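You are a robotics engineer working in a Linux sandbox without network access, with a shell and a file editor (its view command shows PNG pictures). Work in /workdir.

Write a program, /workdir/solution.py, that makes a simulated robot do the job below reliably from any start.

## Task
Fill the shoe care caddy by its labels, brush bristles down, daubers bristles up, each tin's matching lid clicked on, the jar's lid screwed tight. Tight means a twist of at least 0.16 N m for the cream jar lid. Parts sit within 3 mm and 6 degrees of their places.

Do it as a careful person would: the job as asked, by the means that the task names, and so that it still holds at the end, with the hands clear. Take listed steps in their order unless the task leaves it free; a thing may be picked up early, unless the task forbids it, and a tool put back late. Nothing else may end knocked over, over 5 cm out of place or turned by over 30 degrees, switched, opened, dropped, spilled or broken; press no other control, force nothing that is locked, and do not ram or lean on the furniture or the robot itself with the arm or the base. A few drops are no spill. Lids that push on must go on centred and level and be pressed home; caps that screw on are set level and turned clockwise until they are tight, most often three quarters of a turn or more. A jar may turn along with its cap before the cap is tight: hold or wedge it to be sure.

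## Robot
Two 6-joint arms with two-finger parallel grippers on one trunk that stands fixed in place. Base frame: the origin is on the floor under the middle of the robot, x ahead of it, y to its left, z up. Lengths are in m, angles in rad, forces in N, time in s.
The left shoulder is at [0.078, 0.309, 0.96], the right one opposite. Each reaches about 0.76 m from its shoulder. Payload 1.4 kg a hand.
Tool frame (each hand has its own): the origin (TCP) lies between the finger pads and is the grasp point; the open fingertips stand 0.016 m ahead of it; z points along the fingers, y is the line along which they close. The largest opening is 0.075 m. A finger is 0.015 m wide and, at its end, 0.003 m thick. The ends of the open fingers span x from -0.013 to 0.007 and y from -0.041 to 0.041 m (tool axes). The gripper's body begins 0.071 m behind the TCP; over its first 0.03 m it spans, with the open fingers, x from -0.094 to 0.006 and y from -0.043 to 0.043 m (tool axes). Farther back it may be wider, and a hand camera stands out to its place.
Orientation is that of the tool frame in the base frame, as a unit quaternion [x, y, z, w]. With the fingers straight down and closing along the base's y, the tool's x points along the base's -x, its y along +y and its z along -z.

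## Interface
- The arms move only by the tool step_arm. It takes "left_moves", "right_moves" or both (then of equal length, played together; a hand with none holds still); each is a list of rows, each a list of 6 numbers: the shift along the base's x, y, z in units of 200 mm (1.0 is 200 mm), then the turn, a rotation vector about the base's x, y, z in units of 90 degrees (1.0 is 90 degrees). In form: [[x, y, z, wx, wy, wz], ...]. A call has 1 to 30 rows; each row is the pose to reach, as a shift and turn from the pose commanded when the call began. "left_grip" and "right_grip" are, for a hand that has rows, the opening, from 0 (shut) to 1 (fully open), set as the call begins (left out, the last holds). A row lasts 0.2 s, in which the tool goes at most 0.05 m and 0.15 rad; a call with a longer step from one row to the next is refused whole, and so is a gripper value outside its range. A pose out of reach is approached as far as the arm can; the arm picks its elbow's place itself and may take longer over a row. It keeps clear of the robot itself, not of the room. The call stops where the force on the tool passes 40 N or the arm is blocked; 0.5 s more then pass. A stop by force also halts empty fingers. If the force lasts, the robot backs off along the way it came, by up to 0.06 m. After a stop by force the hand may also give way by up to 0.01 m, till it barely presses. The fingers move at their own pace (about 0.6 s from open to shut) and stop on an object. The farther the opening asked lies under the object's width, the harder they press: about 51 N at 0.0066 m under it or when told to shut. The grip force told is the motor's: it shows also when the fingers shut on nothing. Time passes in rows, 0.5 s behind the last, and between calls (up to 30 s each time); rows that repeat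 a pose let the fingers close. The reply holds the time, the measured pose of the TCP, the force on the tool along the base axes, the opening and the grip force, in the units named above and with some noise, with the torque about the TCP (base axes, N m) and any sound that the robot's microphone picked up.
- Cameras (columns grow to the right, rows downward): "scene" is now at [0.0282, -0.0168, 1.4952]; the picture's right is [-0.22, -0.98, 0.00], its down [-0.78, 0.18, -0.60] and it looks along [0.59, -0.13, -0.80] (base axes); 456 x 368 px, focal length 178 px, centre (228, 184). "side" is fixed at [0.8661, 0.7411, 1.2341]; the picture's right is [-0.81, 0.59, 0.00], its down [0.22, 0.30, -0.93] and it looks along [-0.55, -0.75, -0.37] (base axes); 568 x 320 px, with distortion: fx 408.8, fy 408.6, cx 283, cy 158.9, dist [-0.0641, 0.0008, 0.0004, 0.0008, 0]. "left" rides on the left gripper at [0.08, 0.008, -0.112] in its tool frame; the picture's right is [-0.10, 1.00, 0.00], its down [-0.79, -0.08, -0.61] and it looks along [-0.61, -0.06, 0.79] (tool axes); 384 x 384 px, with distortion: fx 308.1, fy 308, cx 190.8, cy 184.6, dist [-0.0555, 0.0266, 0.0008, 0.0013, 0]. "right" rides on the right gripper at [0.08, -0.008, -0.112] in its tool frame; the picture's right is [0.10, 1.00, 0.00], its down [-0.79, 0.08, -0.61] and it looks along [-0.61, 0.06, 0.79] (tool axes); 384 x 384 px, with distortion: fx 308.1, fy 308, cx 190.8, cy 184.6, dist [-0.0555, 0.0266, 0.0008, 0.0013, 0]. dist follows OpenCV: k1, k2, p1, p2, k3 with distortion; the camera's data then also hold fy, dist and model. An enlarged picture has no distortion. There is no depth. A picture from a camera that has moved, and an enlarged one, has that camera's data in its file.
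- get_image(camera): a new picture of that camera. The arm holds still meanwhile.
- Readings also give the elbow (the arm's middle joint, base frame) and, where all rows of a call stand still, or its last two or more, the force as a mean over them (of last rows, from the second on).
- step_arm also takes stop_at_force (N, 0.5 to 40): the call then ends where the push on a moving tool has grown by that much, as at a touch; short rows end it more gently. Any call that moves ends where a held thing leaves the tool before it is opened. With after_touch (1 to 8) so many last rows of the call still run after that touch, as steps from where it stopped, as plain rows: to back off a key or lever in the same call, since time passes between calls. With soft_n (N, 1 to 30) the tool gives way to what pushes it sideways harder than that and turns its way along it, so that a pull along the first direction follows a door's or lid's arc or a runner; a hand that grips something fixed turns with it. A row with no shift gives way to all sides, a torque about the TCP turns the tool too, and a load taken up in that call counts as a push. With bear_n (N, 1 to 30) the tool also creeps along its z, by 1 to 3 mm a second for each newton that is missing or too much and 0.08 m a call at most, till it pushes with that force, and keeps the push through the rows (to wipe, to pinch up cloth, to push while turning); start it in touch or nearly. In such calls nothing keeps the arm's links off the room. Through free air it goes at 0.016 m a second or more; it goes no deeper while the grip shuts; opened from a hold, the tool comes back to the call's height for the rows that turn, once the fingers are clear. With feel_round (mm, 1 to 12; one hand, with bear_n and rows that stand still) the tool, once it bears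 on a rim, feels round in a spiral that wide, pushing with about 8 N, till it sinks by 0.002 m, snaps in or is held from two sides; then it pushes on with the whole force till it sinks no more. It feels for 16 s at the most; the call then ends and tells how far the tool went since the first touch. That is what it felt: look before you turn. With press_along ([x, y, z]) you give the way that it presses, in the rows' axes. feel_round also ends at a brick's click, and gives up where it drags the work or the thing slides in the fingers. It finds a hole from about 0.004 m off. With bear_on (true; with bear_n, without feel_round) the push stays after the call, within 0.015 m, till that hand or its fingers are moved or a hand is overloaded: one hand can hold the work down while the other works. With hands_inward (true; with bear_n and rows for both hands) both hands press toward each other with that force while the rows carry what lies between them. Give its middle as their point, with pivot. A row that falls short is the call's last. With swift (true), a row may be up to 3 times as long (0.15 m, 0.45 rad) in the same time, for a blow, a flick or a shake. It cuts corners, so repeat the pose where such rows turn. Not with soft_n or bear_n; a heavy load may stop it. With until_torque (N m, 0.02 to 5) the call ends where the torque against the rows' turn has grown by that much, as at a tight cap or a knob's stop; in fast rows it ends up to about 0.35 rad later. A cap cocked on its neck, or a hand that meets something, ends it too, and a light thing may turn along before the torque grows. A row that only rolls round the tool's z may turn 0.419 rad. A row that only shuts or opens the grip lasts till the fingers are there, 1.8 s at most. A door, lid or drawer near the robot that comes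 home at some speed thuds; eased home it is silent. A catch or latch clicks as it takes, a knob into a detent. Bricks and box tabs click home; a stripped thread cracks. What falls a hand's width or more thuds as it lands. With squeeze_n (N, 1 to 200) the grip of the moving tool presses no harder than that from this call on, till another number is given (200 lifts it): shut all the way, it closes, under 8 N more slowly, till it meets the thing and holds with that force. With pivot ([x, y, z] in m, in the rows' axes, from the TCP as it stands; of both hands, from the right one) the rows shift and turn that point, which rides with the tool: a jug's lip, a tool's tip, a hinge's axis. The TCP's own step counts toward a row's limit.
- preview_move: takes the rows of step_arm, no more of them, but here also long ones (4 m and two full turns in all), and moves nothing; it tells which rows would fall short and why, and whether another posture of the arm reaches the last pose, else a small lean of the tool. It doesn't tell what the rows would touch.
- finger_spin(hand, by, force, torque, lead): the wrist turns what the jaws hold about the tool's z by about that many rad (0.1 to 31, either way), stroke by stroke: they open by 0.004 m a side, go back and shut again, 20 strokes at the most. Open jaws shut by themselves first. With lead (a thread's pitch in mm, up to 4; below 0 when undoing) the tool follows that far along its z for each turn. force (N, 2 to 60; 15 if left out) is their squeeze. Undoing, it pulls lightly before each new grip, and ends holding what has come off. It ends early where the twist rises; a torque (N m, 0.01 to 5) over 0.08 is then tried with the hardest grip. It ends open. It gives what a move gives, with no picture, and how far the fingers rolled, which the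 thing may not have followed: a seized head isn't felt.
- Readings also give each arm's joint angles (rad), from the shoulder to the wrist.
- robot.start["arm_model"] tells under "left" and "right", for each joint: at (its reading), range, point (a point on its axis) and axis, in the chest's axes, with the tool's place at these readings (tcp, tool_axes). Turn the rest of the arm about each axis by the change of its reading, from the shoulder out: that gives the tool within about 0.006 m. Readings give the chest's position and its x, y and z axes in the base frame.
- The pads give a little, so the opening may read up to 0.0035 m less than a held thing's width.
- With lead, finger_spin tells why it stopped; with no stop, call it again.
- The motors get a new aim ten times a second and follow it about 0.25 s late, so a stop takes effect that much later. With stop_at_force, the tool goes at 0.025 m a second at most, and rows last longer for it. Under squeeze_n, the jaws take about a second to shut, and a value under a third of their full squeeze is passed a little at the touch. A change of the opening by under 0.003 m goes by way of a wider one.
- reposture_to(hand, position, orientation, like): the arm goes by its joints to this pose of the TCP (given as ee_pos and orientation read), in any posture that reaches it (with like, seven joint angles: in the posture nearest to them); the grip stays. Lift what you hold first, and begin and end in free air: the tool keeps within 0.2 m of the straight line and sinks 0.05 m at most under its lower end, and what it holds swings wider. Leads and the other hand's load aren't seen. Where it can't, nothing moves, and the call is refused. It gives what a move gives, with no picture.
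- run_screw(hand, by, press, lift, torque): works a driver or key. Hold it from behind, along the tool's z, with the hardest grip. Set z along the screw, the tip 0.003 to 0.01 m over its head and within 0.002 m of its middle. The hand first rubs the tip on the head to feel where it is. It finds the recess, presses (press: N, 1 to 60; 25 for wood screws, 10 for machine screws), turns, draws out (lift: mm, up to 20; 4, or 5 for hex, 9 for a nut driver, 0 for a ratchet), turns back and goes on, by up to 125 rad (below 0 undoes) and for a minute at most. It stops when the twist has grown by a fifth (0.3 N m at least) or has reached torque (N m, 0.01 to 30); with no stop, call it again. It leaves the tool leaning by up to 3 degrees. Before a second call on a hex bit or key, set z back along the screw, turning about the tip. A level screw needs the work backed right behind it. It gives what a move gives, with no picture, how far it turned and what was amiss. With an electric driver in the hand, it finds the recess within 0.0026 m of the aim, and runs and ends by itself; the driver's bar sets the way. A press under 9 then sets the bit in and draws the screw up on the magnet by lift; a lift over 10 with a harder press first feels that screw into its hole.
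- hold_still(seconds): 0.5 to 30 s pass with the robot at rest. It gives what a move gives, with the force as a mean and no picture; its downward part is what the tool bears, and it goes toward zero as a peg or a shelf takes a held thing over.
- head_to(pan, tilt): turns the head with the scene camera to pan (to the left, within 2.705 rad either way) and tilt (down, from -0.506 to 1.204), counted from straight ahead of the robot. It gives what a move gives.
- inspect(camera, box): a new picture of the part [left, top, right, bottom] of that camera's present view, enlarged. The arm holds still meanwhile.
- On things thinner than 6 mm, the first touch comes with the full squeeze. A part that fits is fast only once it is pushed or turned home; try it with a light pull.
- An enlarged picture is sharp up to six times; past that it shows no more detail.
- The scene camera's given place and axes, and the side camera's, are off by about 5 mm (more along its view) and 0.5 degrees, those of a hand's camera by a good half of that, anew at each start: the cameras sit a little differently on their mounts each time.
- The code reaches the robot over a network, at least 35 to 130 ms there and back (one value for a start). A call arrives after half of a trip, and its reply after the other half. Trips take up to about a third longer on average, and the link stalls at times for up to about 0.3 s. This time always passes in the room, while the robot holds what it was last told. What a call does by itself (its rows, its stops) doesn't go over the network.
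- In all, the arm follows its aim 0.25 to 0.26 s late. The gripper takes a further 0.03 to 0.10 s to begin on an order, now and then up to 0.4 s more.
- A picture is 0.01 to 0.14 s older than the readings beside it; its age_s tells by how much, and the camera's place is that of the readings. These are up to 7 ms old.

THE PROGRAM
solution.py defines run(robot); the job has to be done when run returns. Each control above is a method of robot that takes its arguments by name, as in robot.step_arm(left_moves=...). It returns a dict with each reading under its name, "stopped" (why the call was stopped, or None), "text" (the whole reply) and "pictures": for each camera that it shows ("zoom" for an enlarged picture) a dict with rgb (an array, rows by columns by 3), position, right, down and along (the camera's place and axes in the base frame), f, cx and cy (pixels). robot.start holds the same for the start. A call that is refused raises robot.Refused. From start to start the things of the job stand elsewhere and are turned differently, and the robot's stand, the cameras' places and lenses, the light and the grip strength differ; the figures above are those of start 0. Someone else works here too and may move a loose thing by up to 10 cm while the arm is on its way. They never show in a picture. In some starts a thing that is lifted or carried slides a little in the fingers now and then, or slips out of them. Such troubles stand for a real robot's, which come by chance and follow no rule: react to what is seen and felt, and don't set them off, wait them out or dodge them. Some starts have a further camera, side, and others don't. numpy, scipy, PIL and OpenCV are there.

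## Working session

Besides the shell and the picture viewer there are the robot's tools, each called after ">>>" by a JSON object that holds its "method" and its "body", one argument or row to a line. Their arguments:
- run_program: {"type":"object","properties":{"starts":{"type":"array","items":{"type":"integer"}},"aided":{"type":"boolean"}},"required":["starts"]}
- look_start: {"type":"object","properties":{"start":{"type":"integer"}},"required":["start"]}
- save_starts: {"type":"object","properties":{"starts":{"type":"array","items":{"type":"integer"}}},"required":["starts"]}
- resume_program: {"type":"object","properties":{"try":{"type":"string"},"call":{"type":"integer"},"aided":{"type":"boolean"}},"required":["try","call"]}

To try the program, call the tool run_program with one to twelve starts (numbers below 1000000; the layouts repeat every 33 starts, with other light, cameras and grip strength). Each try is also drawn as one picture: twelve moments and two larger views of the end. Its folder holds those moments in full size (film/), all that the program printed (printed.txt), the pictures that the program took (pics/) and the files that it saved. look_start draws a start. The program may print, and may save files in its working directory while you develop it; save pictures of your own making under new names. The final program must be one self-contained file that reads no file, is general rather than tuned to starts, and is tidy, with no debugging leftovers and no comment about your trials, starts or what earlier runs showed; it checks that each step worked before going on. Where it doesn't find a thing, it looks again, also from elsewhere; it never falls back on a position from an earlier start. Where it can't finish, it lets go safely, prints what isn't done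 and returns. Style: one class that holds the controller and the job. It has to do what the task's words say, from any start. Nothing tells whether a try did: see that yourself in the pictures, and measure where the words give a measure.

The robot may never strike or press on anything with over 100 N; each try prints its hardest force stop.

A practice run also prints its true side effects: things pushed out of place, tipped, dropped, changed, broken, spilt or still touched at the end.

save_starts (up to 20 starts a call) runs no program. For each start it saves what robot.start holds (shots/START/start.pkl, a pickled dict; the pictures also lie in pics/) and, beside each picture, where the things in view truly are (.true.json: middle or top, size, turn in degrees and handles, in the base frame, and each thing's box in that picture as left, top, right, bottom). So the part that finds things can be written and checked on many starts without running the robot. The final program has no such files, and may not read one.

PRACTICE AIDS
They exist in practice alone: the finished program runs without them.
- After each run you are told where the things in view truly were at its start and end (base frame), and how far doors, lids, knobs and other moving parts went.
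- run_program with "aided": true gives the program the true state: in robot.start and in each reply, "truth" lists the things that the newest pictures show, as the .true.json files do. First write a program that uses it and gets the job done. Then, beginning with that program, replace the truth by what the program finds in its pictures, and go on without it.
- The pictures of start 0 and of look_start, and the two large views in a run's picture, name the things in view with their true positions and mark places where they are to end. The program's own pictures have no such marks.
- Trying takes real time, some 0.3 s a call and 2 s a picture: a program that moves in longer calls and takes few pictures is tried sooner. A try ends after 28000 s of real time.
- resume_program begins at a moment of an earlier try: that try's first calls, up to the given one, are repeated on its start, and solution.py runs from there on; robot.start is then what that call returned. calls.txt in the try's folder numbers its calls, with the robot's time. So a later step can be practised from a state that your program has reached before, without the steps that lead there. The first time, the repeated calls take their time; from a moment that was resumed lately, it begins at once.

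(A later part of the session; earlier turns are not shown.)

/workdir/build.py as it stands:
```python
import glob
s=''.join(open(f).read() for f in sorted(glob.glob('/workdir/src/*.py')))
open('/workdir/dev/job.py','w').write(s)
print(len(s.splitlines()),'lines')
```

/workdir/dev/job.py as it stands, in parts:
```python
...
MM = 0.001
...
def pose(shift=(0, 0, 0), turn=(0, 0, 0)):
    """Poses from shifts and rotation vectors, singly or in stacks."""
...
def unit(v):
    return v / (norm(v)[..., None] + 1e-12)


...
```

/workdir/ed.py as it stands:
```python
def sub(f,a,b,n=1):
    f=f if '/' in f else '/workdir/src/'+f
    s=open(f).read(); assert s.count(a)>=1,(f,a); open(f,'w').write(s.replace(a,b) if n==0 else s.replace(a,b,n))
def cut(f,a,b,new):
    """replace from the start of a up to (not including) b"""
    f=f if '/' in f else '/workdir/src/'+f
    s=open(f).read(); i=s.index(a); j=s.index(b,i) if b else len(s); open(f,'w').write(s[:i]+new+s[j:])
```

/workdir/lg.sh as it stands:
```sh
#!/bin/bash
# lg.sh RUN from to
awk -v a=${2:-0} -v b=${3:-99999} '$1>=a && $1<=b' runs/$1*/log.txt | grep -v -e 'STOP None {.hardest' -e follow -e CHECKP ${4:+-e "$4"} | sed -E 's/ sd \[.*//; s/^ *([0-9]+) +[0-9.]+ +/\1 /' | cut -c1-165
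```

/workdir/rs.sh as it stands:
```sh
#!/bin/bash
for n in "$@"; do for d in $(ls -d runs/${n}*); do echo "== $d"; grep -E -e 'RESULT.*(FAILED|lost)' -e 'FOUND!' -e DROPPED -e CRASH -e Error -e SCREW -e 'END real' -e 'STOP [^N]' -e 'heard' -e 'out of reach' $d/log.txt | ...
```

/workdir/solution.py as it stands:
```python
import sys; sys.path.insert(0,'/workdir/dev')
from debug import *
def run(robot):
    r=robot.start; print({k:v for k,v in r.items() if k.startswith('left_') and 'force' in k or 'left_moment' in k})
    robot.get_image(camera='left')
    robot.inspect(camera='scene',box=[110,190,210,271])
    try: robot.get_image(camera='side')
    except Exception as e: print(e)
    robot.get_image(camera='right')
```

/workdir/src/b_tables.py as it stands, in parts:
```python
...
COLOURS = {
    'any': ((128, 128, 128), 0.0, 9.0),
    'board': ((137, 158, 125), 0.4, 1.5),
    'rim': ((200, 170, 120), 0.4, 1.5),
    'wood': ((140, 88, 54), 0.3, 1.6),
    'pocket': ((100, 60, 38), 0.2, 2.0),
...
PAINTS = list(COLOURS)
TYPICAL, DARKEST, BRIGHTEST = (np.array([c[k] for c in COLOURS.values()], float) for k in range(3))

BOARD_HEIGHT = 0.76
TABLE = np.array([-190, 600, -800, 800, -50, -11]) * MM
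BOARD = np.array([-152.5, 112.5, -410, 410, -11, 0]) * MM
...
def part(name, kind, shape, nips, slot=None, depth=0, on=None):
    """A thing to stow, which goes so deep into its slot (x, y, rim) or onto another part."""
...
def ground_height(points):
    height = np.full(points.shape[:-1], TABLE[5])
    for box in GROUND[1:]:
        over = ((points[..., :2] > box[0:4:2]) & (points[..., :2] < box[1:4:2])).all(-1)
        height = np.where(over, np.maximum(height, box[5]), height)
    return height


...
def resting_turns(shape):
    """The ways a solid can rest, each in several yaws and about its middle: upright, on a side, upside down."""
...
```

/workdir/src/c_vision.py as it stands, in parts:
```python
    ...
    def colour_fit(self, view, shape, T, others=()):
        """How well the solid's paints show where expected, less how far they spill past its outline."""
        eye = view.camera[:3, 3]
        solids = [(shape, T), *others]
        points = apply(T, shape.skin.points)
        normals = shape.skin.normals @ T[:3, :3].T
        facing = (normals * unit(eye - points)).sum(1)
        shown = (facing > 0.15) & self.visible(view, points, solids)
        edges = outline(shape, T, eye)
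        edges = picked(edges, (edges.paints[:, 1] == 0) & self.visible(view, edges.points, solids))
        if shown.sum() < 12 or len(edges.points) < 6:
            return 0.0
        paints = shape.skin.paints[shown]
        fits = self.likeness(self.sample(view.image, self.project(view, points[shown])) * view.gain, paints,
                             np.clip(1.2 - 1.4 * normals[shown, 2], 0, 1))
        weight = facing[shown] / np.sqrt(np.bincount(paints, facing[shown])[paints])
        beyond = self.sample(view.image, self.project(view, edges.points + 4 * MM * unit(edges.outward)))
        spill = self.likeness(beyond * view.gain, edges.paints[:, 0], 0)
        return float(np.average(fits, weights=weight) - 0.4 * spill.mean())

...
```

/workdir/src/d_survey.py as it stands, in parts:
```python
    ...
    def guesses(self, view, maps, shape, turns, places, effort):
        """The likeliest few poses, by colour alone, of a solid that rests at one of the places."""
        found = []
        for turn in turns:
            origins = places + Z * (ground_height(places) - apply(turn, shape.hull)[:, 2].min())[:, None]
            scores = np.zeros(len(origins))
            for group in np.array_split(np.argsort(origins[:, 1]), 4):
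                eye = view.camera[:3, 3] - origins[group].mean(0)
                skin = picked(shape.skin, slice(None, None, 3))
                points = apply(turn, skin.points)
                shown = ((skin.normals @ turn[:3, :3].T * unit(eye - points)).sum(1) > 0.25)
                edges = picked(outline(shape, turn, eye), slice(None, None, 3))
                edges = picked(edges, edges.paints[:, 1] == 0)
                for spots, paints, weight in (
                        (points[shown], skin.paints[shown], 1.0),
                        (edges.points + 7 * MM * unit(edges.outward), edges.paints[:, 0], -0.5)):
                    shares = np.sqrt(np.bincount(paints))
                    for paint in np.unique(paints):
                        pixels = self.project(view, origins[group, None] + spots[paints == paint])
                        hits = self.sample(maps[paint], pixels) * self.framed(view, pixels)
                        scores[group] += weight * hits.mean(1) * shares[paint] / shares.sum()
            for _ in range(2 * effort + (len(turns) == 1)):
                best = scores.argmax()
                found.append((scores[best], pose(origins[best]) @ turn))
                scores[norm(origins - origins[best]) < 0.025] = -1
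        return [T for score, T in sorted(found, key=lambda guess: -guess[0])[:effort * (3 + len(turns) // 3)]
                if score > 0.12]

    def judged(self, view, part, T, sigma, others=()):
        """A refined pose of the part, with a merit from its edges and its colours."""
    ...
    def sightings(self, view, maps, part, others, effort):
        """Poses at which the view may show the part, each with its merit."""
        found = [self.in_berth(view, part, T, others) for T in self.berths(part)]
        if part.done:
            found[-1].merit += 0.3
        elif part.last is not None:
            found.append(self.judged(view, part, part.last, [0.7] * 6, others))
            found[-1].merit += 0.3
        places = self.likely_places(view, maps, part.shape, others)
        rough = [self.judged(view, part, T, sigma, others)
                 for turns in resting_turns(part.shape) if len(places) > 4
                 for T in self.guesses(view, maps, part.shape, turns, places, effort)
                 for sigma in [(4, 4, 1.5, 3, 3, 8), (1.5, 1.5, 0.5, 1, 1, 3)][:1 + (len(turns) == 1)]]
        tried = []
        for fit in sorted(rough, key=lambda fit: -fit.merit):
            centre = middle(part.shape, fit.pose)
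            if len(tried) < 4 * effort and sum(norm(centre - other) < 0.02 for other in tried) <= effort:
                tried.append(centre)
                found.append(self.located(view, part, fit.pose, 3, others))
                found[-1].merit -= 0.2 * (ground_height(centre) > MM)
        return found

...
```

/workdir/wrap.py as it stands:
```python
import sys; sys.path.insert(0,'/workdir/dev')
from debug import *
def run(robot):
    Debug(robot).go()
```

View /workdir/v.png

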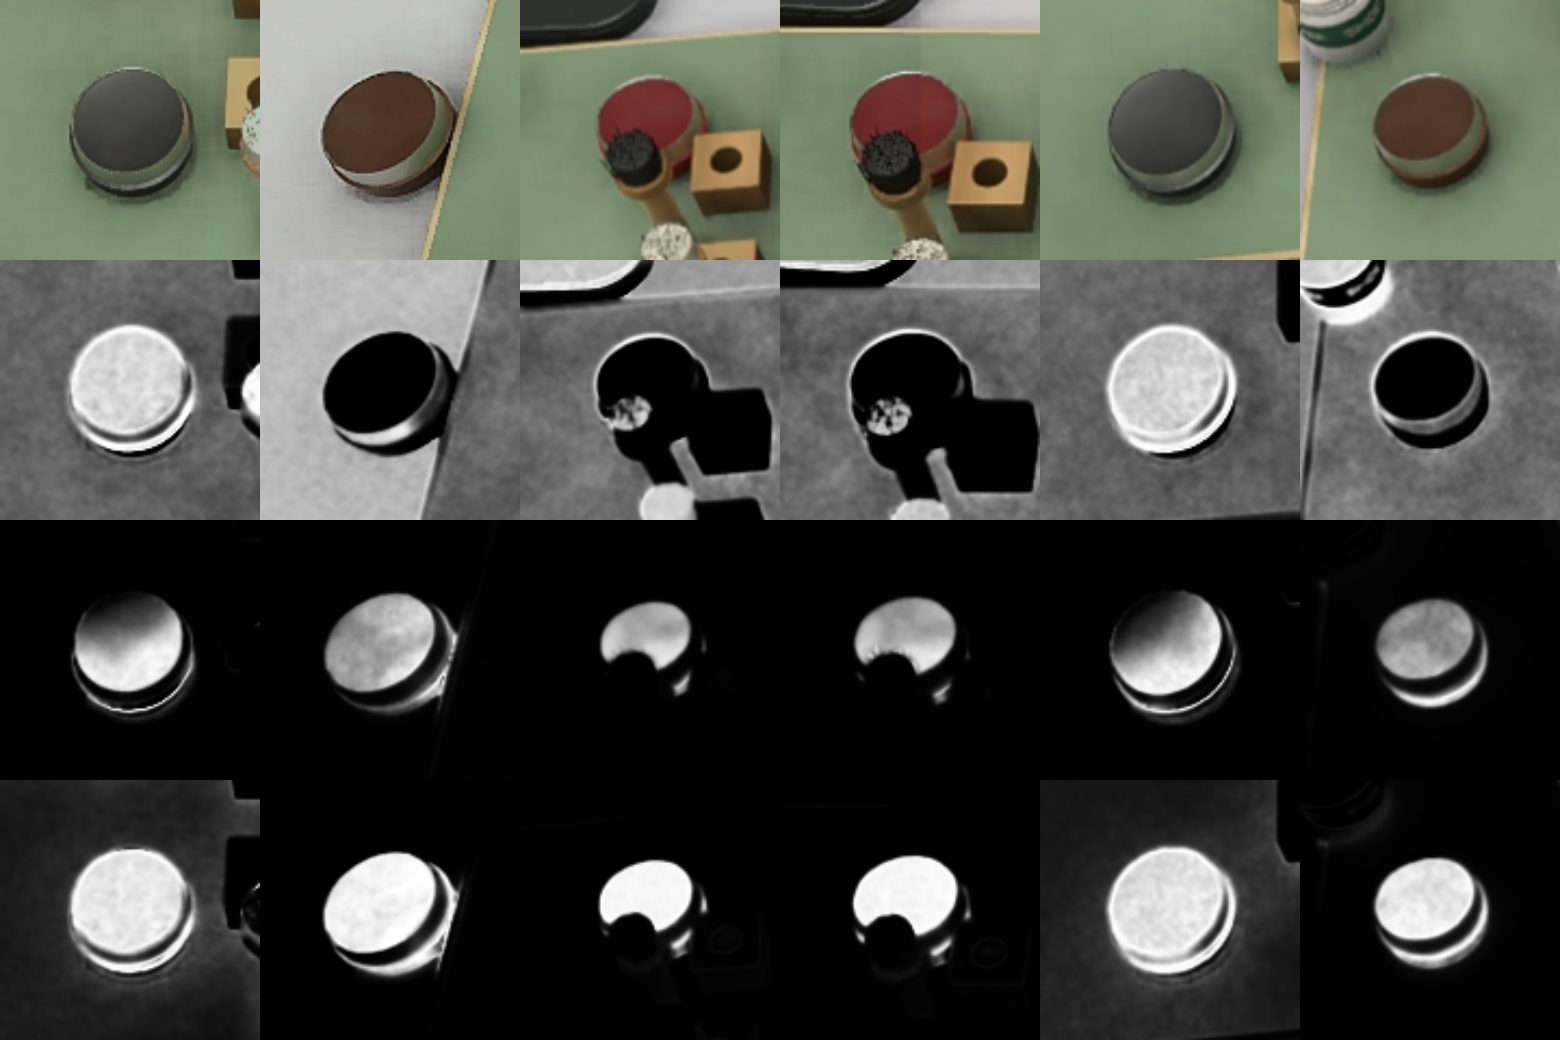

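```bash
cd /workdir && cat > /tmp/e.py <<'EOF'
from ed import *
sub('src/b_tables.py',"""TYPICAL, DARKEST, BRIGHTEST = (np.array([c[k] for c in COLOURS.values()], float) for k in range(3))
""","""TYPICAL, DARKEST, BRIGHTEST = (np.array([c[k] for c in COLOURS.values()], float) for k in range(3))
# Bare metal mirrors its surroundings, so its colour tells little.
TRUST = np.array([0.3 if paint == 'metal' else 1.0 for paint in PAINTS])
""")
sub('src/c_vision.py',"weight = facing[shown] / np.sqrt(np.bincount(paints, facing[shown])[paints])","weight = TRUST[paints] * facing[shown] / np.sqrt(np.bincount(paints, facing[shown])[paints])")
sub('src/d_survey.py',"scores = np.zeros(len(origins))","scores = -0.2 * (ground_height(places) > MM)")
sub('src/d_survey.py',"shares = np.sqrt(np.bincount(paints))","shares = TRUST * np.sqrt(np.bincount(paints, minlength=len(PAINTS)))")
sub('src/d_survey.py',"""        rough = [self.judged(view, part, T, sigma, others)
                 for turns in resting_turns(part.shape) if len(places) > 4
                 for T in self.guesses(view, maps, part.shape, turns, places, effort)
                 for sigma in [(4, 4, 1.5, 3, 3, 8), (1.5, 1.5, 0.5, 1, 1, 3)][:1 + (len(turns) == 1)]]
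""","""        rough = []
        for turns in resting_turns(part.shape) * (len(places) > 4):
            for T in self.guesses(view, maps, part.shape, turns, places, effort):
                rough.append(self.judged(view, part, T, (4, 4, 1.5, 3, 3, 8), others))
                away = unit((T[:3, 3] - view.camera[:3, 3]) * (1, 1, 0))
                rough += [self.judged(view, part, pose(step * MM * away) @ T, (2, 2, 0.5, 1, 1, 3), others)
                          for step in (0, -7, 7)[:(2 * effort - 1) * (len(turns) == 1)]]
""")
EOF
python /tmp/e.py && python build.py && cd dev && rm over/54.pkl && time timeout 570 python t5.py
```

```text
1862 lines
lowest ['0.94 47 cream jar', '0.95 13 red tin', '0.98 46 red tin', '1.01 47 red tin', '1.02 21 black tin', '1.03 40 cream jar', '1.04 51 cream jar', '1.05 7 cream jar', '1.06 18 cream jar', '1.06 36 cream jar']
false ['1.35 1.74 61 black lid', '1.32 1.74 39 black lid', '1.31 1.75 8 black lid', '1.31 1.71 7 black lid', '1.28 1.73 41 black lid', '1.28 1.73 40 black lid', '1.27 1.72 13 black lid', '1.26 1.73 46 black lid', '1.25 1.73 34 black lid', '1.24 1.75 51 black lid']
real	8m6.704s
user	15m23.731s
sys	0m2.395s
```

```bash
cd /workdir && grep -h 'END real' runs/036*/log.txt runs/040*/log.txt | cut -c1-150; free -m; cp wrap.py solution.py
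```

```text
 979 1457.2 END real 1462 s cpu 129 undone ['black dauber', 'white dauber']
 708 1107.3 END real 1145 s cpu 121 undone []
 555  975.5 END real 981 s cpu 104 undone []
1075 1628.5 END real 1683 s cpu 114 undone ['black lid', 'black dauber']
 851 1273.3 END real 1283 s cpu 101 undone []
 563  962.0 END real 1094 s cpu 153 undone ['suede block']
1239 1899.7 END real 1972 s cpu 277 undone ['brush', 'black dauber']
 433  822.9 END real 983 s cpu 166 undone ['suede block', 'black tin', 'black lid', 'white dauber']
 588  959.2 END real 1049 s cpu 89 undone ['suede block']
 990 1854.3 END real 1794 s cpu 296 undone ['black tin', 'black lid', 'jar lid']
               total        used        free      shared  buff/cache   available
Mem:            3984         335        3493          13         380        3648
Swap:              0           0           0
```

>>> {"method": "run_program", "body": {
  "starts": [67,68,38,43,45],
  "aided": true
}}

```text
start 67: the program ran to its end; ended at 1058 s after 651 calls; force stops 0; side effects: none; picture: runs/043_start67/film.png
truly, at the start (base frame, m): black wax tin middle [0.476, 0.211, 0.775], turned -36.0 degrees; brown wax tin middle [0.493, 0.324, 0.775], turned 178.0 degrees; red wax tin middle [0.571, 0.212, 0.775], turned 151.0 degrees; shoe cream jar middle [0.585, 0.383, 0.781], turned -127.0 degrees; horsehair brush middle [0.58, -0.365, 0.779], turned 0.0 degrees; suede block middle [0.524, -0.434, 0.778], turned -116.0 degrees; black dauber middle [0.545, 0.14, 0.811], turned -90.0 degrees; white dauber middle [0.451, 0.143, 0.811], turned -4.0 degrees; black wax lid middle [0.595, -0.285, 0.769], turned -90.0 degrees; brown wax lid middle [0.387, -0.346, 0.769], turned -86.0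 degrees; red wax lid middle [0.453, -0.433, 0.769], turned 26.0 degrees; cream jar lid middle [0.376, 0.266, 0.767], turned -132.0 degrees
truly, at the end (base frame, m): black wax tin middle [0.5, 0.061, 0.785], turned -97.0 degrees; brown wax tin middle [0.499, -0.013, 0.785], turned 135.0 degrees; red wax tin middle [0.5, -0.087, 0.785], turned 146.0 degrees; shoe cream jar middle [0.5, -0.16, 0.797], turned 88.0 degrees; horsehair brush middle [0.6, 0.031, 0.789], turned 90.0 degrees; suede block middle [0.6, -0.071, 0.788], turned -90.0 degrees; black dauber middle [0.601, -0.124, 0.821], turned -123.0 degrees; white dauber middle [0.602, -0.174, 0.821], turned -33.0 degrees; black wax lid middle [0.5, 0.061, 0.794], turned -32.0 degrees; brown wax lid middle [0.499, -0.013, 0.794], turned -41.0 degrees; red wax lid middle [0.5, -0.087, 0.794], turned 102.0 degrees; cream jar lid middle [0.5, -0.16, 0.819], turned 105.0 degrees; measuring jug middle [0.2, -0.88, 0.872], turned 110.0 degrees; sponge middle [0.03, -0.85, 0.816]
truly, parts that move: spray trigger turns from 0 (shut) to 20 (open) degrees: -0 at the start, -0 to -0 on the way, -0 at the end
The caddy is filled and all lids are on.

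start 68: the program ran to its end; ended at 1061 s after 647 calls; force stops 0; side effects: none; picture: runs/043_start68/film.png
truly, at the start (base frame, m): black wax tin middle [0.346, 0.057, 0.775], turned 103.0 degrees; brown wax tin middle [0.465, 0.195, 0.775], turned -90.0 degrees; red wax tin middle [0.54, 0.105, 0.775], turned -90.0 degrees; shoe cream jar middle [0.541, 0.245, 0.787], turned -85.0 degrees; horsehair brush middle [0.552, -0.496, 0.779], turned -110.0 degrees; suede block middle [0.319, -0.165, 0.774], turned 42.0 degrees; black dauber middle [0.495, 0.04, 0.811], turned -90.0 degrees; white dauber middle [0.43, 0.04, 0.811], turned -90.0 degrees; black wax lid middle [0.528, -0.379, 0.769], turned -45.0 degrees; brown wax lid middle [0.335, -0.388, 0.769], turned -7.0 degrees; red wax lid middle [0.414, -0.54, 0.769], turned 67.0 degrees; cream jar lid middle [0.326, 0.203, 0.767], turned -68.0 degrees; shoe care caddy middle [0.485, -0.15, 0.782], turned -90.0 degrees; shoe care work board middle [0.465, -0.15, 0.768], turned -90.0 degrees; lower side post middle [0.741, -0.2, 0.832], turned -88.0 degrees
truly, at the end (base frame, m): black wax tin middle [0.448, -0.039, 0.785], turned 63.0 degrees; brown wax tin middle [0.449, -0.114, 0.785], turned -120.0 degrees; red wax tin middle [0.448, -0.188, 0.785], turned -120.0 degrees; shoe cream jar middle [0.449, -0.26, 0.797], turned -172.0 degrees; horsehair brush middle [0.548, -0.067, 0.789], turned -90.0 degrees; suede block middle [0.55, -0.171, 0.788], turned -90.0 degrees; black dauber middle [0.551, -0.224, 0.821], turned -122.0 degrees; white dauber middle [0.552, -0.274, 0.821], turned -121.0 degrees; black wax lid middle [0.448, -0.039, 0.794], turned 29.0 degrees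; brown wax lid middle [0.449, -0.114, 0.794], turned 23.0 degrees; red wax lid middle [0.448, -0.188, 0.794], turned 110.0 degrees; cream jar lid middle [0.449, -0.26, 0.819], turned -34.0 degrees
truly, parts that move: spray trigger turns from 0 (shut) to 20 (open) degrees: -0 at the start, -0 to -0 on the way, -0 at the end
The caddy is filled and all lids are on.

start 38: the program ran to its end; ended at 991 s after 601 calls; force stops 0; side effects: none; picture: runs/043_start38/film.png
truly, at the start (base frame, m): black wax tin middle [0.29, 0.155, 0.775], turned -90.0 degrees; brown wax tin middle [0.357, 0.306, 0.775], turned -134.0 degrees; red wax tin middle [0.44, 0.155, 0.775], turned -90.0 degrees; shoe cream jar middle [0.45, 0.284, 0.787], turned 113.0 degrees; horsehair brush middle [0.445, -0.439, 0.779], turned 93.0 degrees; suede block middle [0.516, -0.133, 0.767], turned 100.0 degrees; black dauber middle [0.37, 0.103, 0.811], turned 13.0 degrees; white dauber middle [0.33, 0.09, 0.811], turned -90.0 degrees; black wax lid middle [0.445, -0.335, 0.769], turned -90.0 degrees; brown wax lid middle [0.312, -0.313, 0.769], turned -124.0 degrees; red wax lid middle [0.255, -0.42, 0.769], turned -138.0 degrees; cream jar lid middle [0.254, 0.306, 0.769], turned -122.0 degrees; shoe care caddy middle [0.385, -0.1, 0.782], turned -90.0 degrees; shoe care work board middle [0.365, -0.1, 0.768], turned -90.0 degrees; loose side post middle [0.661, -0.055, 0.926], turned -112.0 degrees; lower side post middle [0.641, -0.15, 0.832], turned -88.0 degrees
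truly, at the end (base frame, m): black wax tin middle [0.349, 0.01, 0.785], turned 167.0 degrees; brown wax tin middle [0.349, -0.063, 0.785], turned -178.0 degrees; red wax tin middle [0.348, -0.137, 0.785], turned -118.0 degrees; shoe cream jar middle [0.35, -0.21, 0.797], turned -6.0 degrees; horsehair brush middle [0.448, -0.019, 0.789], turned -90.0 degrees; suede block middle [0.449, -0.12, 0.788], turned 90.0 degrees; black dauber middle [0.451, -0.174, 0.821], turned -18.0 degrees; white dauber middle [0.451, -0.224, 0.821], turned -61.0 degrees; black wax lid middle [0.349, 0.01, 0.794], turned 16.0 degrees; brown wax lid middle [0.349, -0.063, 0.794], turned -79.0 degrees; red wax lid middle [0.348, -0.137, 0.794], turned -47.0 degrees; cream jar lid middle [0.35, -0.21, 0.819], turned -32.0 degrees; spray trigger middle [0.622, -0.512, 0.948], turned to -0.0 degrees (shut 0.0, open 20.0); measuring jug middle [0.05, -0.93, 0.872], turned 110.0 degrees
truly, parts that move: spray trigger turns from 0 (shut) to 20 (open) degrees: -0 at the start, -0 to -0 on the way, -0 at the end
The caddy is filled and all lids are on.

start 43: the program ran to its end; ended at 1203 s after 723 calls; force stops 0; side effects: none; picture: runs/043_start43/film.png
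truly, at the start (base frame, m): black wax tin middle [0.233, 0.175, 0.775], turned 49.0 degrees; brown wax tin middle [0.335, 0.377, 0.77], turned 22.0 degrees; red wax tin middle [0.422, 0.226, 0.775], turned -155.0 degrees; shoe cream jar middle [0.425, 0.385, 0.776], turned 94.0 degrees; horsehair brush middle [0.433, -0.387, 0.779], turned -46.0 degrees; suede block middle [0.518, -0.043, 0.767], turned 170.0 degrees; black dauber middle [0.373, 0.116, 0.811], turned -113.0 degrees; white dauber middle [0.33, 0.14, 0.811], turned -90.0 degrees; black wax lid middle [0.43, -0.258, 0.769], turned -67.0 degrees; brown wax lid middle [0.222, -0.232, 0.766], turned 71.0 degrees; red wax lid middle [0.266, -0.376, 0.769], turned -128.0 degrees; cream jar lid middle [0.28, 0.295, 0.769], turned -90.0 degrees; spray trigger middle [0.622, -0.462, 0.948], turned to -0.0 degrees (shut 0.0, open 20.0); shoe cleaner spray bottle middle [0.596, -0.464, 0.872], turned -174.0 degrees; lower side post middle [0.634, 0.142, 0.832], turned -88.0 degrees; shoe care work board middle [0.365, -0.05, 0.768], turned -90.0 degrees
truly, at the end (base frame, m): black wax tin middle [0.349, 0.061, 0.785], turned -102.0 degrees; brown wax tin middle [0.349, -0.013, 0.785], turned -110.0 degrees; red wax tin middle [0.348, -0.088, 0.785], turned -125.0 degrees; shoe cream jar middle [0.348, -0.161, 0.797], turned -55.0 degrees; horsehair brush middle [0.448, 0.031, 0.789], turned 90.0 degrees; suede block middle [0.449, -0.071, 0.788], turned 90.0 degrees; black dauber middle [0.451, -0.124, 0.821], turned -128.0 degrees; white dauber middle [0.45, -0.174, 0.821], turned -121.0 degrees; black wax lid middle [0.349, 0.061, 0.794], turned 38.0 degrees; brown wax lid middle [0.349, -0.013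, 0.794], turned 176.0 degrees; red wax lid middle [0.348, -0.088, 0.794], turned -39.0 degrees; cream jar lid middle [0.348, -0.161, 0.819], turned -72.0 degrees; measuring jug middle [0.05, -0.88, 0.872], turned 110.0 degrees
truly, parts that move: spray trigger turns from 0 (shut) to 20 (open) degrees: -0 at the start, -0 to -0 on the way, -0 at the end
The caddy is filled and all lids are on.

start 45: the program ran to its end; ended at 988 s after 618 calls; force stops 0; side effects: none; picture: runs/043_start45/film.png
truly, at the start (base frame, m): black wax tin middle [0.403, 0.222, 0.775], turned -24.0 degrees; brown wax tin middle [0.471, 0.344, 0.764], turned 15.0 degrees; red wax tin middle [0.54, 0.155, 0.775], turned -90.0 degrees; shoe cream jar middle [0.55, 0.245, 0.787], turned -90.0 degrees; horsehair brush middle [0.53, -0.415, 0.779], turned 0.0 degrees; suede block middle [0.501, -0.494, 0.778], turned 180.0 degrees; black dauber middle [0.459, 0.138, 0.811], turned 64.0 degrees; white dauber middle [0.43, 0.09, 0.811], turned -90.0 degrees; black wax lid middle [0.545, -0.335, 0.769], turned -90.0 degrees; brown wax lid middle [0.329, -0.242, 0.768], turned -87.0 degrees; red wax lid middle [0.378, -0.421, 0.769], turned -72.0 degrees; cream jar lid middle [0.32, 0.319, 0.764], turned -112.0 degrees; shoe care caddy middle [0.485, -0.1, 0.782], turned -90.0 degrees; shoe care work board middle [0.465, -0.1, 0.768], turned -90.0 degrees
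truly, at the end (base frame, m): black wax tin middle [0.449, 0.01, 0.785], turned -69.0 degrees; brown wax tin middle [0.449, -0.063, 0.785], turned 13.0 degrees; red wax tin middle [0.448, -0.138, 0.785], turned -127.0 degrees; shoe cream jar middle [0.449, -0.211, 0.797], turned 180.0 degrees; horsehair brush middle [0.55, -0.016, 0.789], turned 90.0 degrees; suede block middle [0.549, -0.121, 0.788], turned -91.0 degrees; black dauber middle [0.551, -0.174, 0.821], turned 35.0 degrees; white dauber middle [0.552, -0.224, 0.821], turned -121.0 degrees; black wax lid middle [0.449, 0.01, 0.794], turned -41.0 degrees; brown wax lid middle [0.449, -0.063, 0.794], turned 15.0 degrees; red wax lid middle [0.448, -0.138, 0.794], turned -31.0 degrees; cream jar lid middle [0.449, -0.211, 0.819], turned -50.0 degrees; measuring jug middle [0.15, -0.93, 0.872], turned 110.0 degrees
truly, parts that move: spray trigger turns from 0 (shut) to 20 (open) degrees: -0 at the start, -0 to -0 on the way, -0 at the end
The caddy is filled and all lids are on.
```

```bash
cd /workdir && ./rs.sh 043
```

```text
== runs/043_start38
 114  208.7 RESULT brush rH0.2@5 FAILED calls 45 (59.7 -340.9 -0.7 t0.6) true [  59. -340.   18.] t0 y93.0 est-true [ 0.8 -1.1 -0.2]
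 121  220.3 RESULT brush rH0.3@20 lost calls 3  
 518  861.1 SCREW True drag 0.1 rel 357.0
 601  991.0 END real 1005 s cpu 101 undone []
== runs/043_start43
 136  227.2 RESULT suede block lH0.8@35 FAILED calls 104 (-125.8 58.5 -0.0 t0.5) true [-125.   59.   17.] t0 y89.0 est-true [-0.8 -0.4 -0. ]
 146  255.2 RESULT suede block rH0.9@40 lost calls 4  
 359  602.9 RESULT brown lid rr3.2@-50(-127,-240,t10) FAILED calls 15 (-161.0 -181.7 -3.0 t16.1) true [-163. -182.    5.] t17 y71.0 est-true [-0.1  0.3 -0.7]
 618 1029.2 SCREW True drag 0.1 rel 359.0
 632 1054.8 RESULT black dauber lH0.2@35 lost calls 5  
 723 1202.4 END real 1269 s cpu 153 undone []
== runs/043_start45
 177  308.7 RESULT black lid rH0.3@20 lost calls 3  
 530  855.1 SCREW True drag 0.08499999999999999 rel 360.0
 618  988.0 END real 1000 s cpu 103 undone []
== runs/043_start67
 514  860.9   CALL step_arm {} STOP stopped in row 5 (right hand): the arm was blocked; the commanded pose is now the measured one {'stopped in row 5 (right hand)': 'the arm was blocked; the
 534  893.6 SCREW True drag 0.1 rel 359.0
 651 1057.5 END real 1077 s cpu 103 undone []
== runs/043_start68
   8    9.8  FOUND! v1 jar lid m 1.58 (-155.6 353.6 0.6 t31.2) true [-159.  353.    6.] t25 y-68.0 est-true [-0.7 -0.2  1.4]
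 544  905.9 SCREW True drag 0.09 rel 360.0
 647 1060.1 END real 1080 s cpu 107 undone []
```

View /workdir/runs/043_start43/film.png

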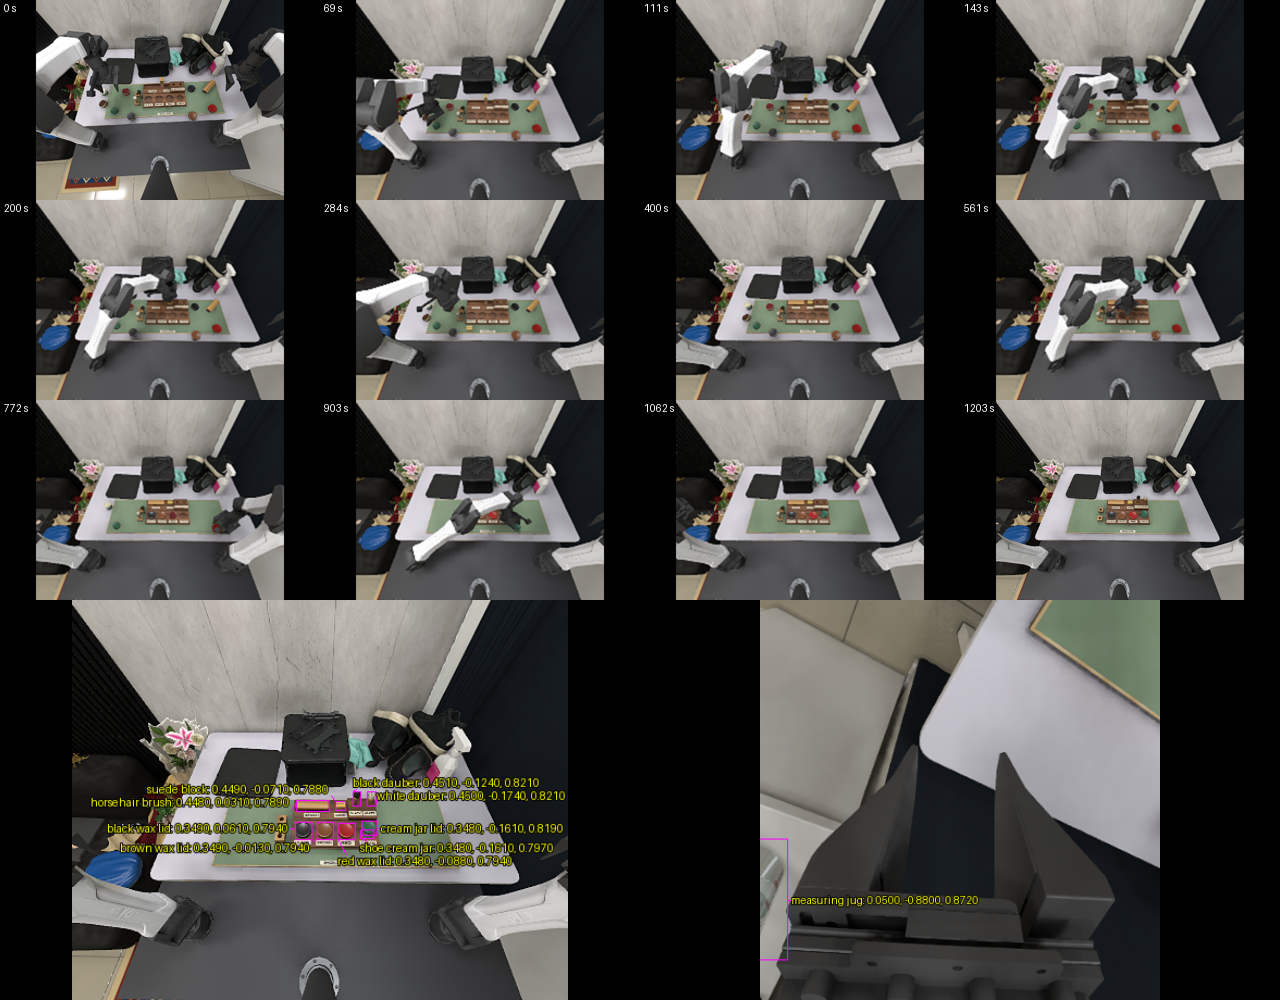

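```bash
cd /workdir && ./lg.sh 043_start38 68 125 ' cal ' | cut -c1-150; echo; ./lg.sh 043_start43 30 150 ' cal ' | cut -c1-150; echo;  ./lg.sh 043_start43 343 362 | cut -c1-150
```

```text
69 PLAN brush rH0.2@5 0.7s
72 located brush merit 1.54 sup 0.70 n 98 [0.1 -1.1 -0.7 | 0.3 1.0 -0.2] (59.9 -340.2 -0.7 t0.6)
75 settle 1.0 in 2 miss [0.5 1.1 -0.9 | -0.1 0.4 0.1]
76 grip 0.0 -> 37.5 50.4
76 pick True
79 hold brush sup 0.71 n 73 change [0.4 0.3 0.4 | -0.7 -0.5 0.1] (60.9 -341.1 11.7 t0.3) true [  61. -339.   32.] t0 y93.0 est-true [-0.  -2.  -1.8]
81 hold brush sup 0.72 n 73 change [-0.0 -0.0 0.0 | 0.0 -0.0 0.0] (61.0 -341.2 11.8 t0.3) true [  61. -340.   32.] t0 y93.0 est-true [ 0.  -1.1 -1.7]
83 hold brush sup 0.72 n 73 change [0.0 0.0 -0.0 | -0.0 0.0 0.0] (61.1 -341.3 11.9 t0.3) true [  61. -340.   32.] t0 y93.0 est-true [ 0.1 -1.2 -1.6]
85 hold brush sup 0.72 n 73 change [0.0 -0.0 -0.0 | 0.0 0.0 -0.0] (61.1 -341.3 11.9 t0.3) true [  61. -340.   32.] t0 y93.0 est-true [ 0.1 -1.3 -1.6]
87 hold brush sup 0.72 n 73 change [-0.0 0.0 0.0 | -0.0 -0.0 0.0] (61.2 -341.4 12.0 t0.3) true [  61. -340.   32.] t0 y93.0 est-true [ 0.2 -1.3 -1.5]
89 hold brush sup 0.72 n 72 change [-0.1 -0.0 0.1 | 0.1 -0.1 -0.0] (61.1 -341.6 12.0 t0.5) true [  61. -340.   32.] t0 y93.0 est-true [ 0.2 -1.5 -1.5]
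92 hold brush sup 0.71 n 73 change [0.1 0.0 -0.1 | -0.1 0.1 0.0] (61.3 -341.6 12.3 t0.3) true [  61. -340.   32.] t0 y93.0 est-true [ 0.3 -1.5 -1.2]
94 hold brush sup 0.72 n 73 change [-0.0 -0.0 0.0 | 0.0 -0.0 -0.0] (61.3 -341.7 12.3 t0.4) true [  61. -340.   32.] t0 y93.0 est-true [ 0.4 -1.6 -1.2]
96 hold brush sup 0.71 n 73 change [0.0 0.0 -0.0 | -0.0 0.0 0.0] (61.4 -341.7 12.4 t0.4) true [  61. -340.   32.] t0 y93.0 est-true [ 0.4 -1.6 -1.1]
98 hold brush sup 0.71 n 73 change [0.0 0.0 -0.0 | -0.0 0.0 0.0] (61.4 -341.8 12.5 t0.3) true [  61. -340.   32.] t0 y93.0 est-true [ 0.4 -1.7 -1. ]
100 hold brush sup 0.71 n 73 change [-0.0 -0.0 0.0 | 0.0 -0.0 -0.0] (61.4 -341.8 12.5 t0.4) true [  61. -340.   32.] t0 y93.0 est-true [ 0.5 -1.7 -1. 
102 hold brush sup 0.71 n 73 change [0.0 0.0 -0.0 | -0.0 0.0 0.0] (61.5 -341.9 12.6 t0.3) true [  61. -340.   32.] t0 y93.0 est-true [ 0.5 -1.8 -0.9]
106 hold brush sup 0.71 n 72 change [-0.1 -0.1 0.1 | 0.2 -0.1 -0.0] (58.0 -341.0 14.5 t0.9) true [  58. -339.   35.] t1 y94.0 est-true [ 0.3 -2.  -2. 
107 settle 0.8 in 1 miss [-1.2 -1.2 0.3 | -0.1 0.1 -0.0]
108 lower stopped -0.8 above (59.1 -340.9 -1.5 t0.4) F [-3.2  2.3  0.5] [-0.04 -0.01 -0.03]
112 grip 52.5 -> 52.6 0.1
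114 located brush merit 1.57 sup 0.70 n 88 [0.7 0.7 0.5 | 0.4 -0.0 0.2] (59.7 -340.9 -0.7 t0.6)
114 RESULT brush rH0.2@5 FAILED calls 45 (59.7 -340.9 -0.7 t0.6) true [  59. -340.   18.] t0 y93.0 est-true [ 0.8 -1.1 -0.2]
118 PLAN brush rH0.3@20 0.7s
121 located brush merit 0.05 sup 0.03 n 82 [-1.9 2.1 0.7 | -0.5 -0.2 -12.1] (57.8 -338.8 -0.0 t0.1)
121 RESULT brush rH0.3@20 lost calls 3  

32 PLAN suede block lH0.8@35 0.4s
38 located suede block merit 1.59 sup 0.77 n 47 [-1.3 0.7 1.0 | 0.0 -0.1 1.5] (132.7 7.2 -10.1 t0.4)
39 settle 0.4 in 1 miss [1.2 -0.5 -0.6 | 0.0 0.4 0.0]
41 settle 0.5 in 1 miss [-0.2 -0.6 0.5 | 0.3 -0.3 0.2]
42 grip 0.0 -> 24.9 59.1
42 pick True
47 hold suede block sup 0.76 n 43 change [1.1 -0.2 -2.6 | 0.3 1.9 -0.6] (61.6 -14.7 40.3 t2.9) true [ 62. -18.  55.] t2 y89.0 est-true [-0.2  2.5  2.3
50 settle 0.9 in 3 miss [0.0 0.3 0.6 | -0.5 0.3 -0.4]
52 hold suede block sup 0.76 n 43 change [-0.1 -0.2 0.2 | 0.3 1.0 -0.2] (65.0 -21.3 31.6 t0.8) true [ 65. -23.  47.] t2 y89.0 est-true [0.2 1.5 1.6]
52 settle 1.1 in 0 miss [0.0 0.5 0.1 | 0.5 0.7 -0.4]
53 settle 0.4 in 1 miss [0.0 -0.1 0.3 | 0.4 0.7 -0.3]
54 enter False [-0.1 -0.2 0.9 | 0.6 1.1 -0.3] F [-2.   1.8  1.4]
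59 hold suede block sup 0.80 n 42 change [0.1 0.2 -0.1 | -0.4 -1.3 -0.1] (66.6 -21.4 45.7 t1.7) true [ 66. -23.  61.] t3 y89.0 est-true [0.4 2.1 1.7]
62 settle 0.2 in 3 miss [0.1 -0.1 0.3 | -0.4 0.2 -0.3]
64 hold suede block sup 0.79 n 43 change [-0.2 -0.1 0.3 | 0.2 0.9 -0.1] (64.0 -24.2 31.3 t0.7) true [ 64. -26.  46.] t2 y88.0 est-true [0.2 1.7 2.3]
64 settle 2.1 in 0 miss [-0.7 -0.6 -0.2 | 0.5 0.5 -0.5]
65 settle 0.6 in 1 miss [-0.3 -0.0 -0.2 | 0.8 0.4 -0.2]
67 hold suede block sup 0.78 n 43 change [0.0 0.0 -0.2 | -0.1 0.2 0.2] (64.4 -23.3 31.2 t1.0) true [ 64. -25.  46.] t2 y89.0 est-true [0.5 1.4 2.2]
67 settle 0.8 in 0 miss [-0.4 0.2 -0.2 | 1.0 0.3 -0.3]
68 enter False [-0.4 -0.2 1.4 | 1.2 0.5 -0.3] F [0.4 0.3 1.9]
73 hold suede block sup 0.81 n 43 change [0.2 0.1 0.0 | -0.1 -0.9 -0.4] (65.4 -23.1 46.5 t1.1) true [ 65. -25.  62.] t3 y89.0 est-true [0.3 2.2 1.5]
77 settle 0.2 in 4 miss [0.1 -0.2 0.4 | 0.0 -0.0 0.1]
79 hold suede block sup 0.77 n 42 change [-0.0 -0.0 -0.1 | 0.1 1.2 0.2] (64.7 -19.6 31.9 t1.3) true [ 64. -22.  47.] t2 y89.0 est-true [0.7 2.1 1.8]
79 settle 1.3 in 0 miss [-0.3 0.4 0.4 | 1.3 -0.1 -0.1]
83 settle 0.6 in 4 miss [0.4 -0.1 0.4 | 1.1 0.0 0.3]
84 enter False [0.0 0.2 -0.0 | 1.5 0.5 0.4] F [-3.4  1.8  0.7]
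89 hold suede block sup 0.75 n 43 change [0.0 0.1 0.1 | -0.2 -1.2 -0.3] (64.0 -21.2 44.1 t1.1) true [ 64. -23.  59.] t3 y89.0 est-true [0.1 2.1 2.1]
92 settle 0.6 in 3 miss [0.5 -0.5 1.7 | -0.1 0.1 -0.2]
94 hold suede block sup 0.77 n 43 change [-0.1 -0.2 0.2 | 0.4 0.7 0.4] (65.2 -22.8 33.2 t0.6) true [ 65. -25.  48.] t2 y88.0 est-true [0.2 2.  2.2]
94 settle 1.6 in 0 miss [0.3 -1.0 1.7 | 0.6 0.1 -0.8]
95 settle 0.8 in 1 miss [-0.1 -0.4 1.2 | 0.9 0.5 -0.1]
97 hold suede block sup 0.75 n 43 change [0.1 0.2 -0.4 | -0.4 -0.0 0.0] (65.1 -21.8 33.2 t0.8) true [ 65. -24.  48.] t2 y89.0 est-true [0.2 2.  2.2]
97 settle 0.7 in 0 miss [0.2 -0.1 1.7 | 0.8 0.1 0.1]
98 enter False [-0.6 -0.4 1.2 | 1.1 0.6 0.1] F [-2.1  1.3  0.7]
103 hold suede block sup 0.75 n 43 change [-0.1 -0.0 0.4 | 0.0 -0.8 -0.2] (61.6 -20.6 41.9 t0.6) true [ 61. -23.  57.] t2 y89.0 est-true [0.6 2.6 1.9]
104 settle 0.7 in 1 miss [-0.0 -0.3 0.1 | -0.0 0.1 0.0]
106 hold suede block sup 0.75 n 43 change [0.0 0.0 -0.1 | -0.0 0.6 0.2] (65.1 -24.9 31.6 t0.5) true [ 65. -27.  47.] t2 y89.0 est-true [0.  1.9 1.6]
106 settle 0.9 in 0 miss [0.4 0.2 0.1 | 0.5 -0.1 -0.1]
107 enter False [0.7 0.2 1.0 | 0.7 0.2 -0.1] F [-6.3  4.   1.6]
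112 hold suede block sup 0.80 n 42 change [0.1 0.1 -0.0 | -0.2 -0.5 -0.5] (65.0 -20.9 45.4 t0.7) true [ 65. -23.  61.] t2 y89.0 est-true [0.1 2.3 1.4]
113 settle 0.4 in 1 miss [-0.2 0.0 0.0 | -0.0 0.1 0.0]
115 hold suede block sup 0.79 n 42 change [0.1 -0.0 -0.3 | 0.1 1.3 0.4] (64.6 -17.9 32.0 t1.3) true [ 64. -20.  47.] t2 y89.0 est-true [0.6 1.7 2. ]
115 settle 1.9 in 0 miss [-0.5 0.5 0.5 | 1.3 -0.0 -0.3]
117 settle 0.8 in 2 miss [-0.5 0.4 -1.0 | 1.3 0.0 -0.3]
119 hold suede block sup 0.75 n 43 change [-0.2 0.0 0.2 | -0.1 -0.5 0.2] (64.7 -18.4 30.4 t0.8) true [ 64. -20.  45.] t2 y89.0 est-true [0.7 1.4 2.4]
119 settle 0.6 in 0 miss [-0.5 0.0 -1.1 | 0.8 -0.1 -0.3]
120 enter False [-0.2 -0.8 0.6 | 0.9 0.1 -0.4] F [ 0.1 -0.2  0. ]
127 hold suede block sup 0.71 n 44 change [-0.8 -0.3 1.8 | 0.7 0.0 -0.2] (-127.4 60.9 16.9 t0.7) true [-127.   61.   33.] t2 y89.0 est-true [-0.2 -0.2
129 settle 0.9 in 2 miss [-1.0 1.5 -0.9 | -0.3 0.3 0.1]
130 lower stopped 0.9 above (-126.5 59.4 0.9 t0.4) F [-0.8  2.3  5.4] [0.22 0.09 0.  ]
134 grip 39.8 -> 39.9 0.1
136 located suede block merit 1.58 sup 0.66 n 70 [0.2 0.1 -1.5 | 0.0 0.3 -2.5] (-125.8 58.5 -0.0 t0.5)
136 RESULT suede block lH0.8@35 FAILED calls 104 (-125.8 58.5 -0.0 t0.5) true [-125.   59.   17.] t0 y89.0 est-true [-0.8 -0.4 -0. ]
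142 found v30 white dauber m 1.38 (-53.8 190.7 -0.2 t0.9) true [-55. 190.  50.] t0 y-90.0 est-true [ 0.5  0.3 -1.2]
142 PLAN suede block rH0.9@40 0.6s
146 located suede block merit 0.60 sup 0.19 n 70 [-2.4 1.4 0.3 | 1.0 -0.1 0.0] (-128.3 59.9 0.3 t0.4)
146 RESULT suede block rH0.9@40 lost calls 4  

344 found v61 brown tin m 1.43 (-36.6 36.9 10.3 t1.7) true [-35.  37.  24.] t0 y-110.0 est-true [-1.2 -0.1 -0.3]
344 PLAN brown lid rr3.2@-50(-127,-240,t10) 3.2s
347 cal right v62 sup 0.82 n 38 jump [2.3 -0.0 -0.4 | -0.0 -0.2 -0.1]
347 located brown lid merit 1.36 sup 0.76 n 66 [-0.6 0.5 0.5 | 0.6 0.0 0.1] (-161.0 -181.7 -3.0 t16.1)
358 settle 3.7 in 10 miss [-3.1 -0.5 4.5 | -0.4 1.1 0.0]
359 pick False
359 RESULT brown lid rr3.2@-50(-127,-240,t10) FAILED calls 15 (-161.0 -181.7 -3.0 t16.1) true [-163. -182.    5.] t17 y71.0 est-true [-0.1  0.3 -0.7]
```

```bash
cd /workdir && grep -e ' cal ' -e follow runs/043_start43/log.txt | awk '$1>=36 && $1<=85' | cut -c1-170; grep -e follow runs/043_start38/log.txt | awk '$1>=69 && $1<=110' | cut -c1-120; cat dev/show.py
```

```text
  37  116.0  follow left True dq [ 0.2  0.8 -1.2  0.9  0.   0.3]
  38  116.0  cal left v12 sup 0.82 n 34 jump [-1.0 -0.7 -2.6 | -0.1 0.2 0.2] sd [0.2 0.1 0.2 | 0.1 0.2 0.2]
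  45  129.6  follow left True dq [ 0.   0.   0.7 -0.2  0.3 -0.3]
  47  130.8  cal left v13 sup 0.68 n 221 jump [0.4 0.5 -0.1 | 0.1 -0.0 -0.1] sd [0.1 0.2 0.2 | 0.1 0.1 0.1]
  52  135.4  cal left v14 sup 0.67 n 207 jump [0.1 0.4 -0.4 | -0.0 0.0 -0.0] sd [0.1 0.2 0.1 | 0.1 0.1 0.1]
  57  142.0  follow left True dq [-0.1 -0.1 -0.1 -0.3  0.   0.1]
  59  143.1  cal left v15 sup 0.70 n 209 jump [0.8 0.7 0.5 | 0.1 0.0 0.3] sd [0.1 0.2 0.2 | 0.1 0.1 0.1]
  64  147.9  cal left v16 sup 0.67 n 206 jump [-0.7 -0.2 -0.4 | 0.0 0.1 -0.1] sd [0.1 0.2 0.1 | 0.1 0.1 0.1]
  67  150.2  cal left v17 sup 0.69 n 206 jump [0.0 0.2 -0.0 | -0.0 0.1 0.1] sd [0.1 0.2 0.1 | 0.1 0.1 0.1]
  71  155.8  follow left True dq [ 0.2 -0.2 -0.3 -0.1  0.2  0.3]
  73  157.0  cal left v18 sup 0.68 n 217 jump [0.3 0.1 0.2 | -0.0 -0.0 0.0] sd [0.1 0.2 0.2 | 0.1 0.1 0.1]
  79  162.7  cal left v19 sup 0.69 n 203 jump [-0.4 0.5 -0.3 | 0.1 0.1 0.0] sd [0.1 0.2 0.1 | 0.1 0.1 0.1]
  71  164.2  follow right True dq [ 0.1  0.2 -0.4  0.  -0.1 -0.2]
  77  171.7  follow right False dq [-62.5 -16.3  36.8 -18.9  10.3 114.2]
  79  173.3  follow right False dq [-62.9 -16.   36.3 -18.4   9.4 113.8]
  81  175.1  follow right False dq [-62.9 -16.   36.4 -18.5   9.3 113.8]
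  83  176.8  follow right False dq [-62.9 -16.   36.4 -18.5   9.3 113.8]
  85  178.6  follow right False dq [-62.9 -16.1  36.4 -18.5   9.4 113.8]
  87  180.6  follow right False dq [-62.9 -16.1  36.4 -18.5   9.4 113.9]
  90  183.9  follow right False dq [-74.   23.5 -35.5  14.8   8.9 102.7]
  92  185.5  follow right False dq [-74.   23.6 -35.7  15.    8.9 102.7]
  94  187.4  follow right False dq [-74.1  23.6 -35.7  15.    8.9 102.7]
  96  189.3  follow right False dq [-74.1  23.6 -35.7  15.    8.9 102.7]
  98  191.1  follow right False dq [-74.1  23.6 -35.7  15.    8.9 102.7]
 100  192.9  follow right False dq [-74.1  23.6 -35.7  15.    8.9 102.7]
 104  197.4  follow right True dq [-0.1 -0.1  0.3 -0.   0.1  0.1]
"""show.py run v1 v2 ... : hand/scene views with the model drawn as it was known at the NEXT saved view (or same with -s)"""
from dbg import *
a=sys.argv[1:]; run=glob.glob('/workdir/runs/'+a[0]+'*')[0]; raw='-r' in a; same='-s' in a
sc=float(([x[2:] for x in a if x.startswith('-x')]+['1.3'])[0]); J=job(0); ims=[]
for k in [int(x) for x in a[1:] if x[0]!='-']:
    d=pickle.load(open(f'{run}/views/{k:03d}.pkl','rb')); v=d['view']; v.image=v.image.astype(np.float32)
    for p in J.parts: p.pose=d['poses'][p.name]
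    if raw: im=draw(v,[],sc)
    else:
        im=overlay(J,v,sc); P=LANDMARKS.points[J.visible(v,LANDMARKS.points,J.solids())]; dots(im,J.project(v,P),sc,(255,0,255),.8)
    cv2.putText(im,f"{k} {d['tag']}",(3,14),0,.5,(255,255,0),1); ims.append(im)
sheet(ims,3 if ims[0].shape[1]<700 else 1)
```

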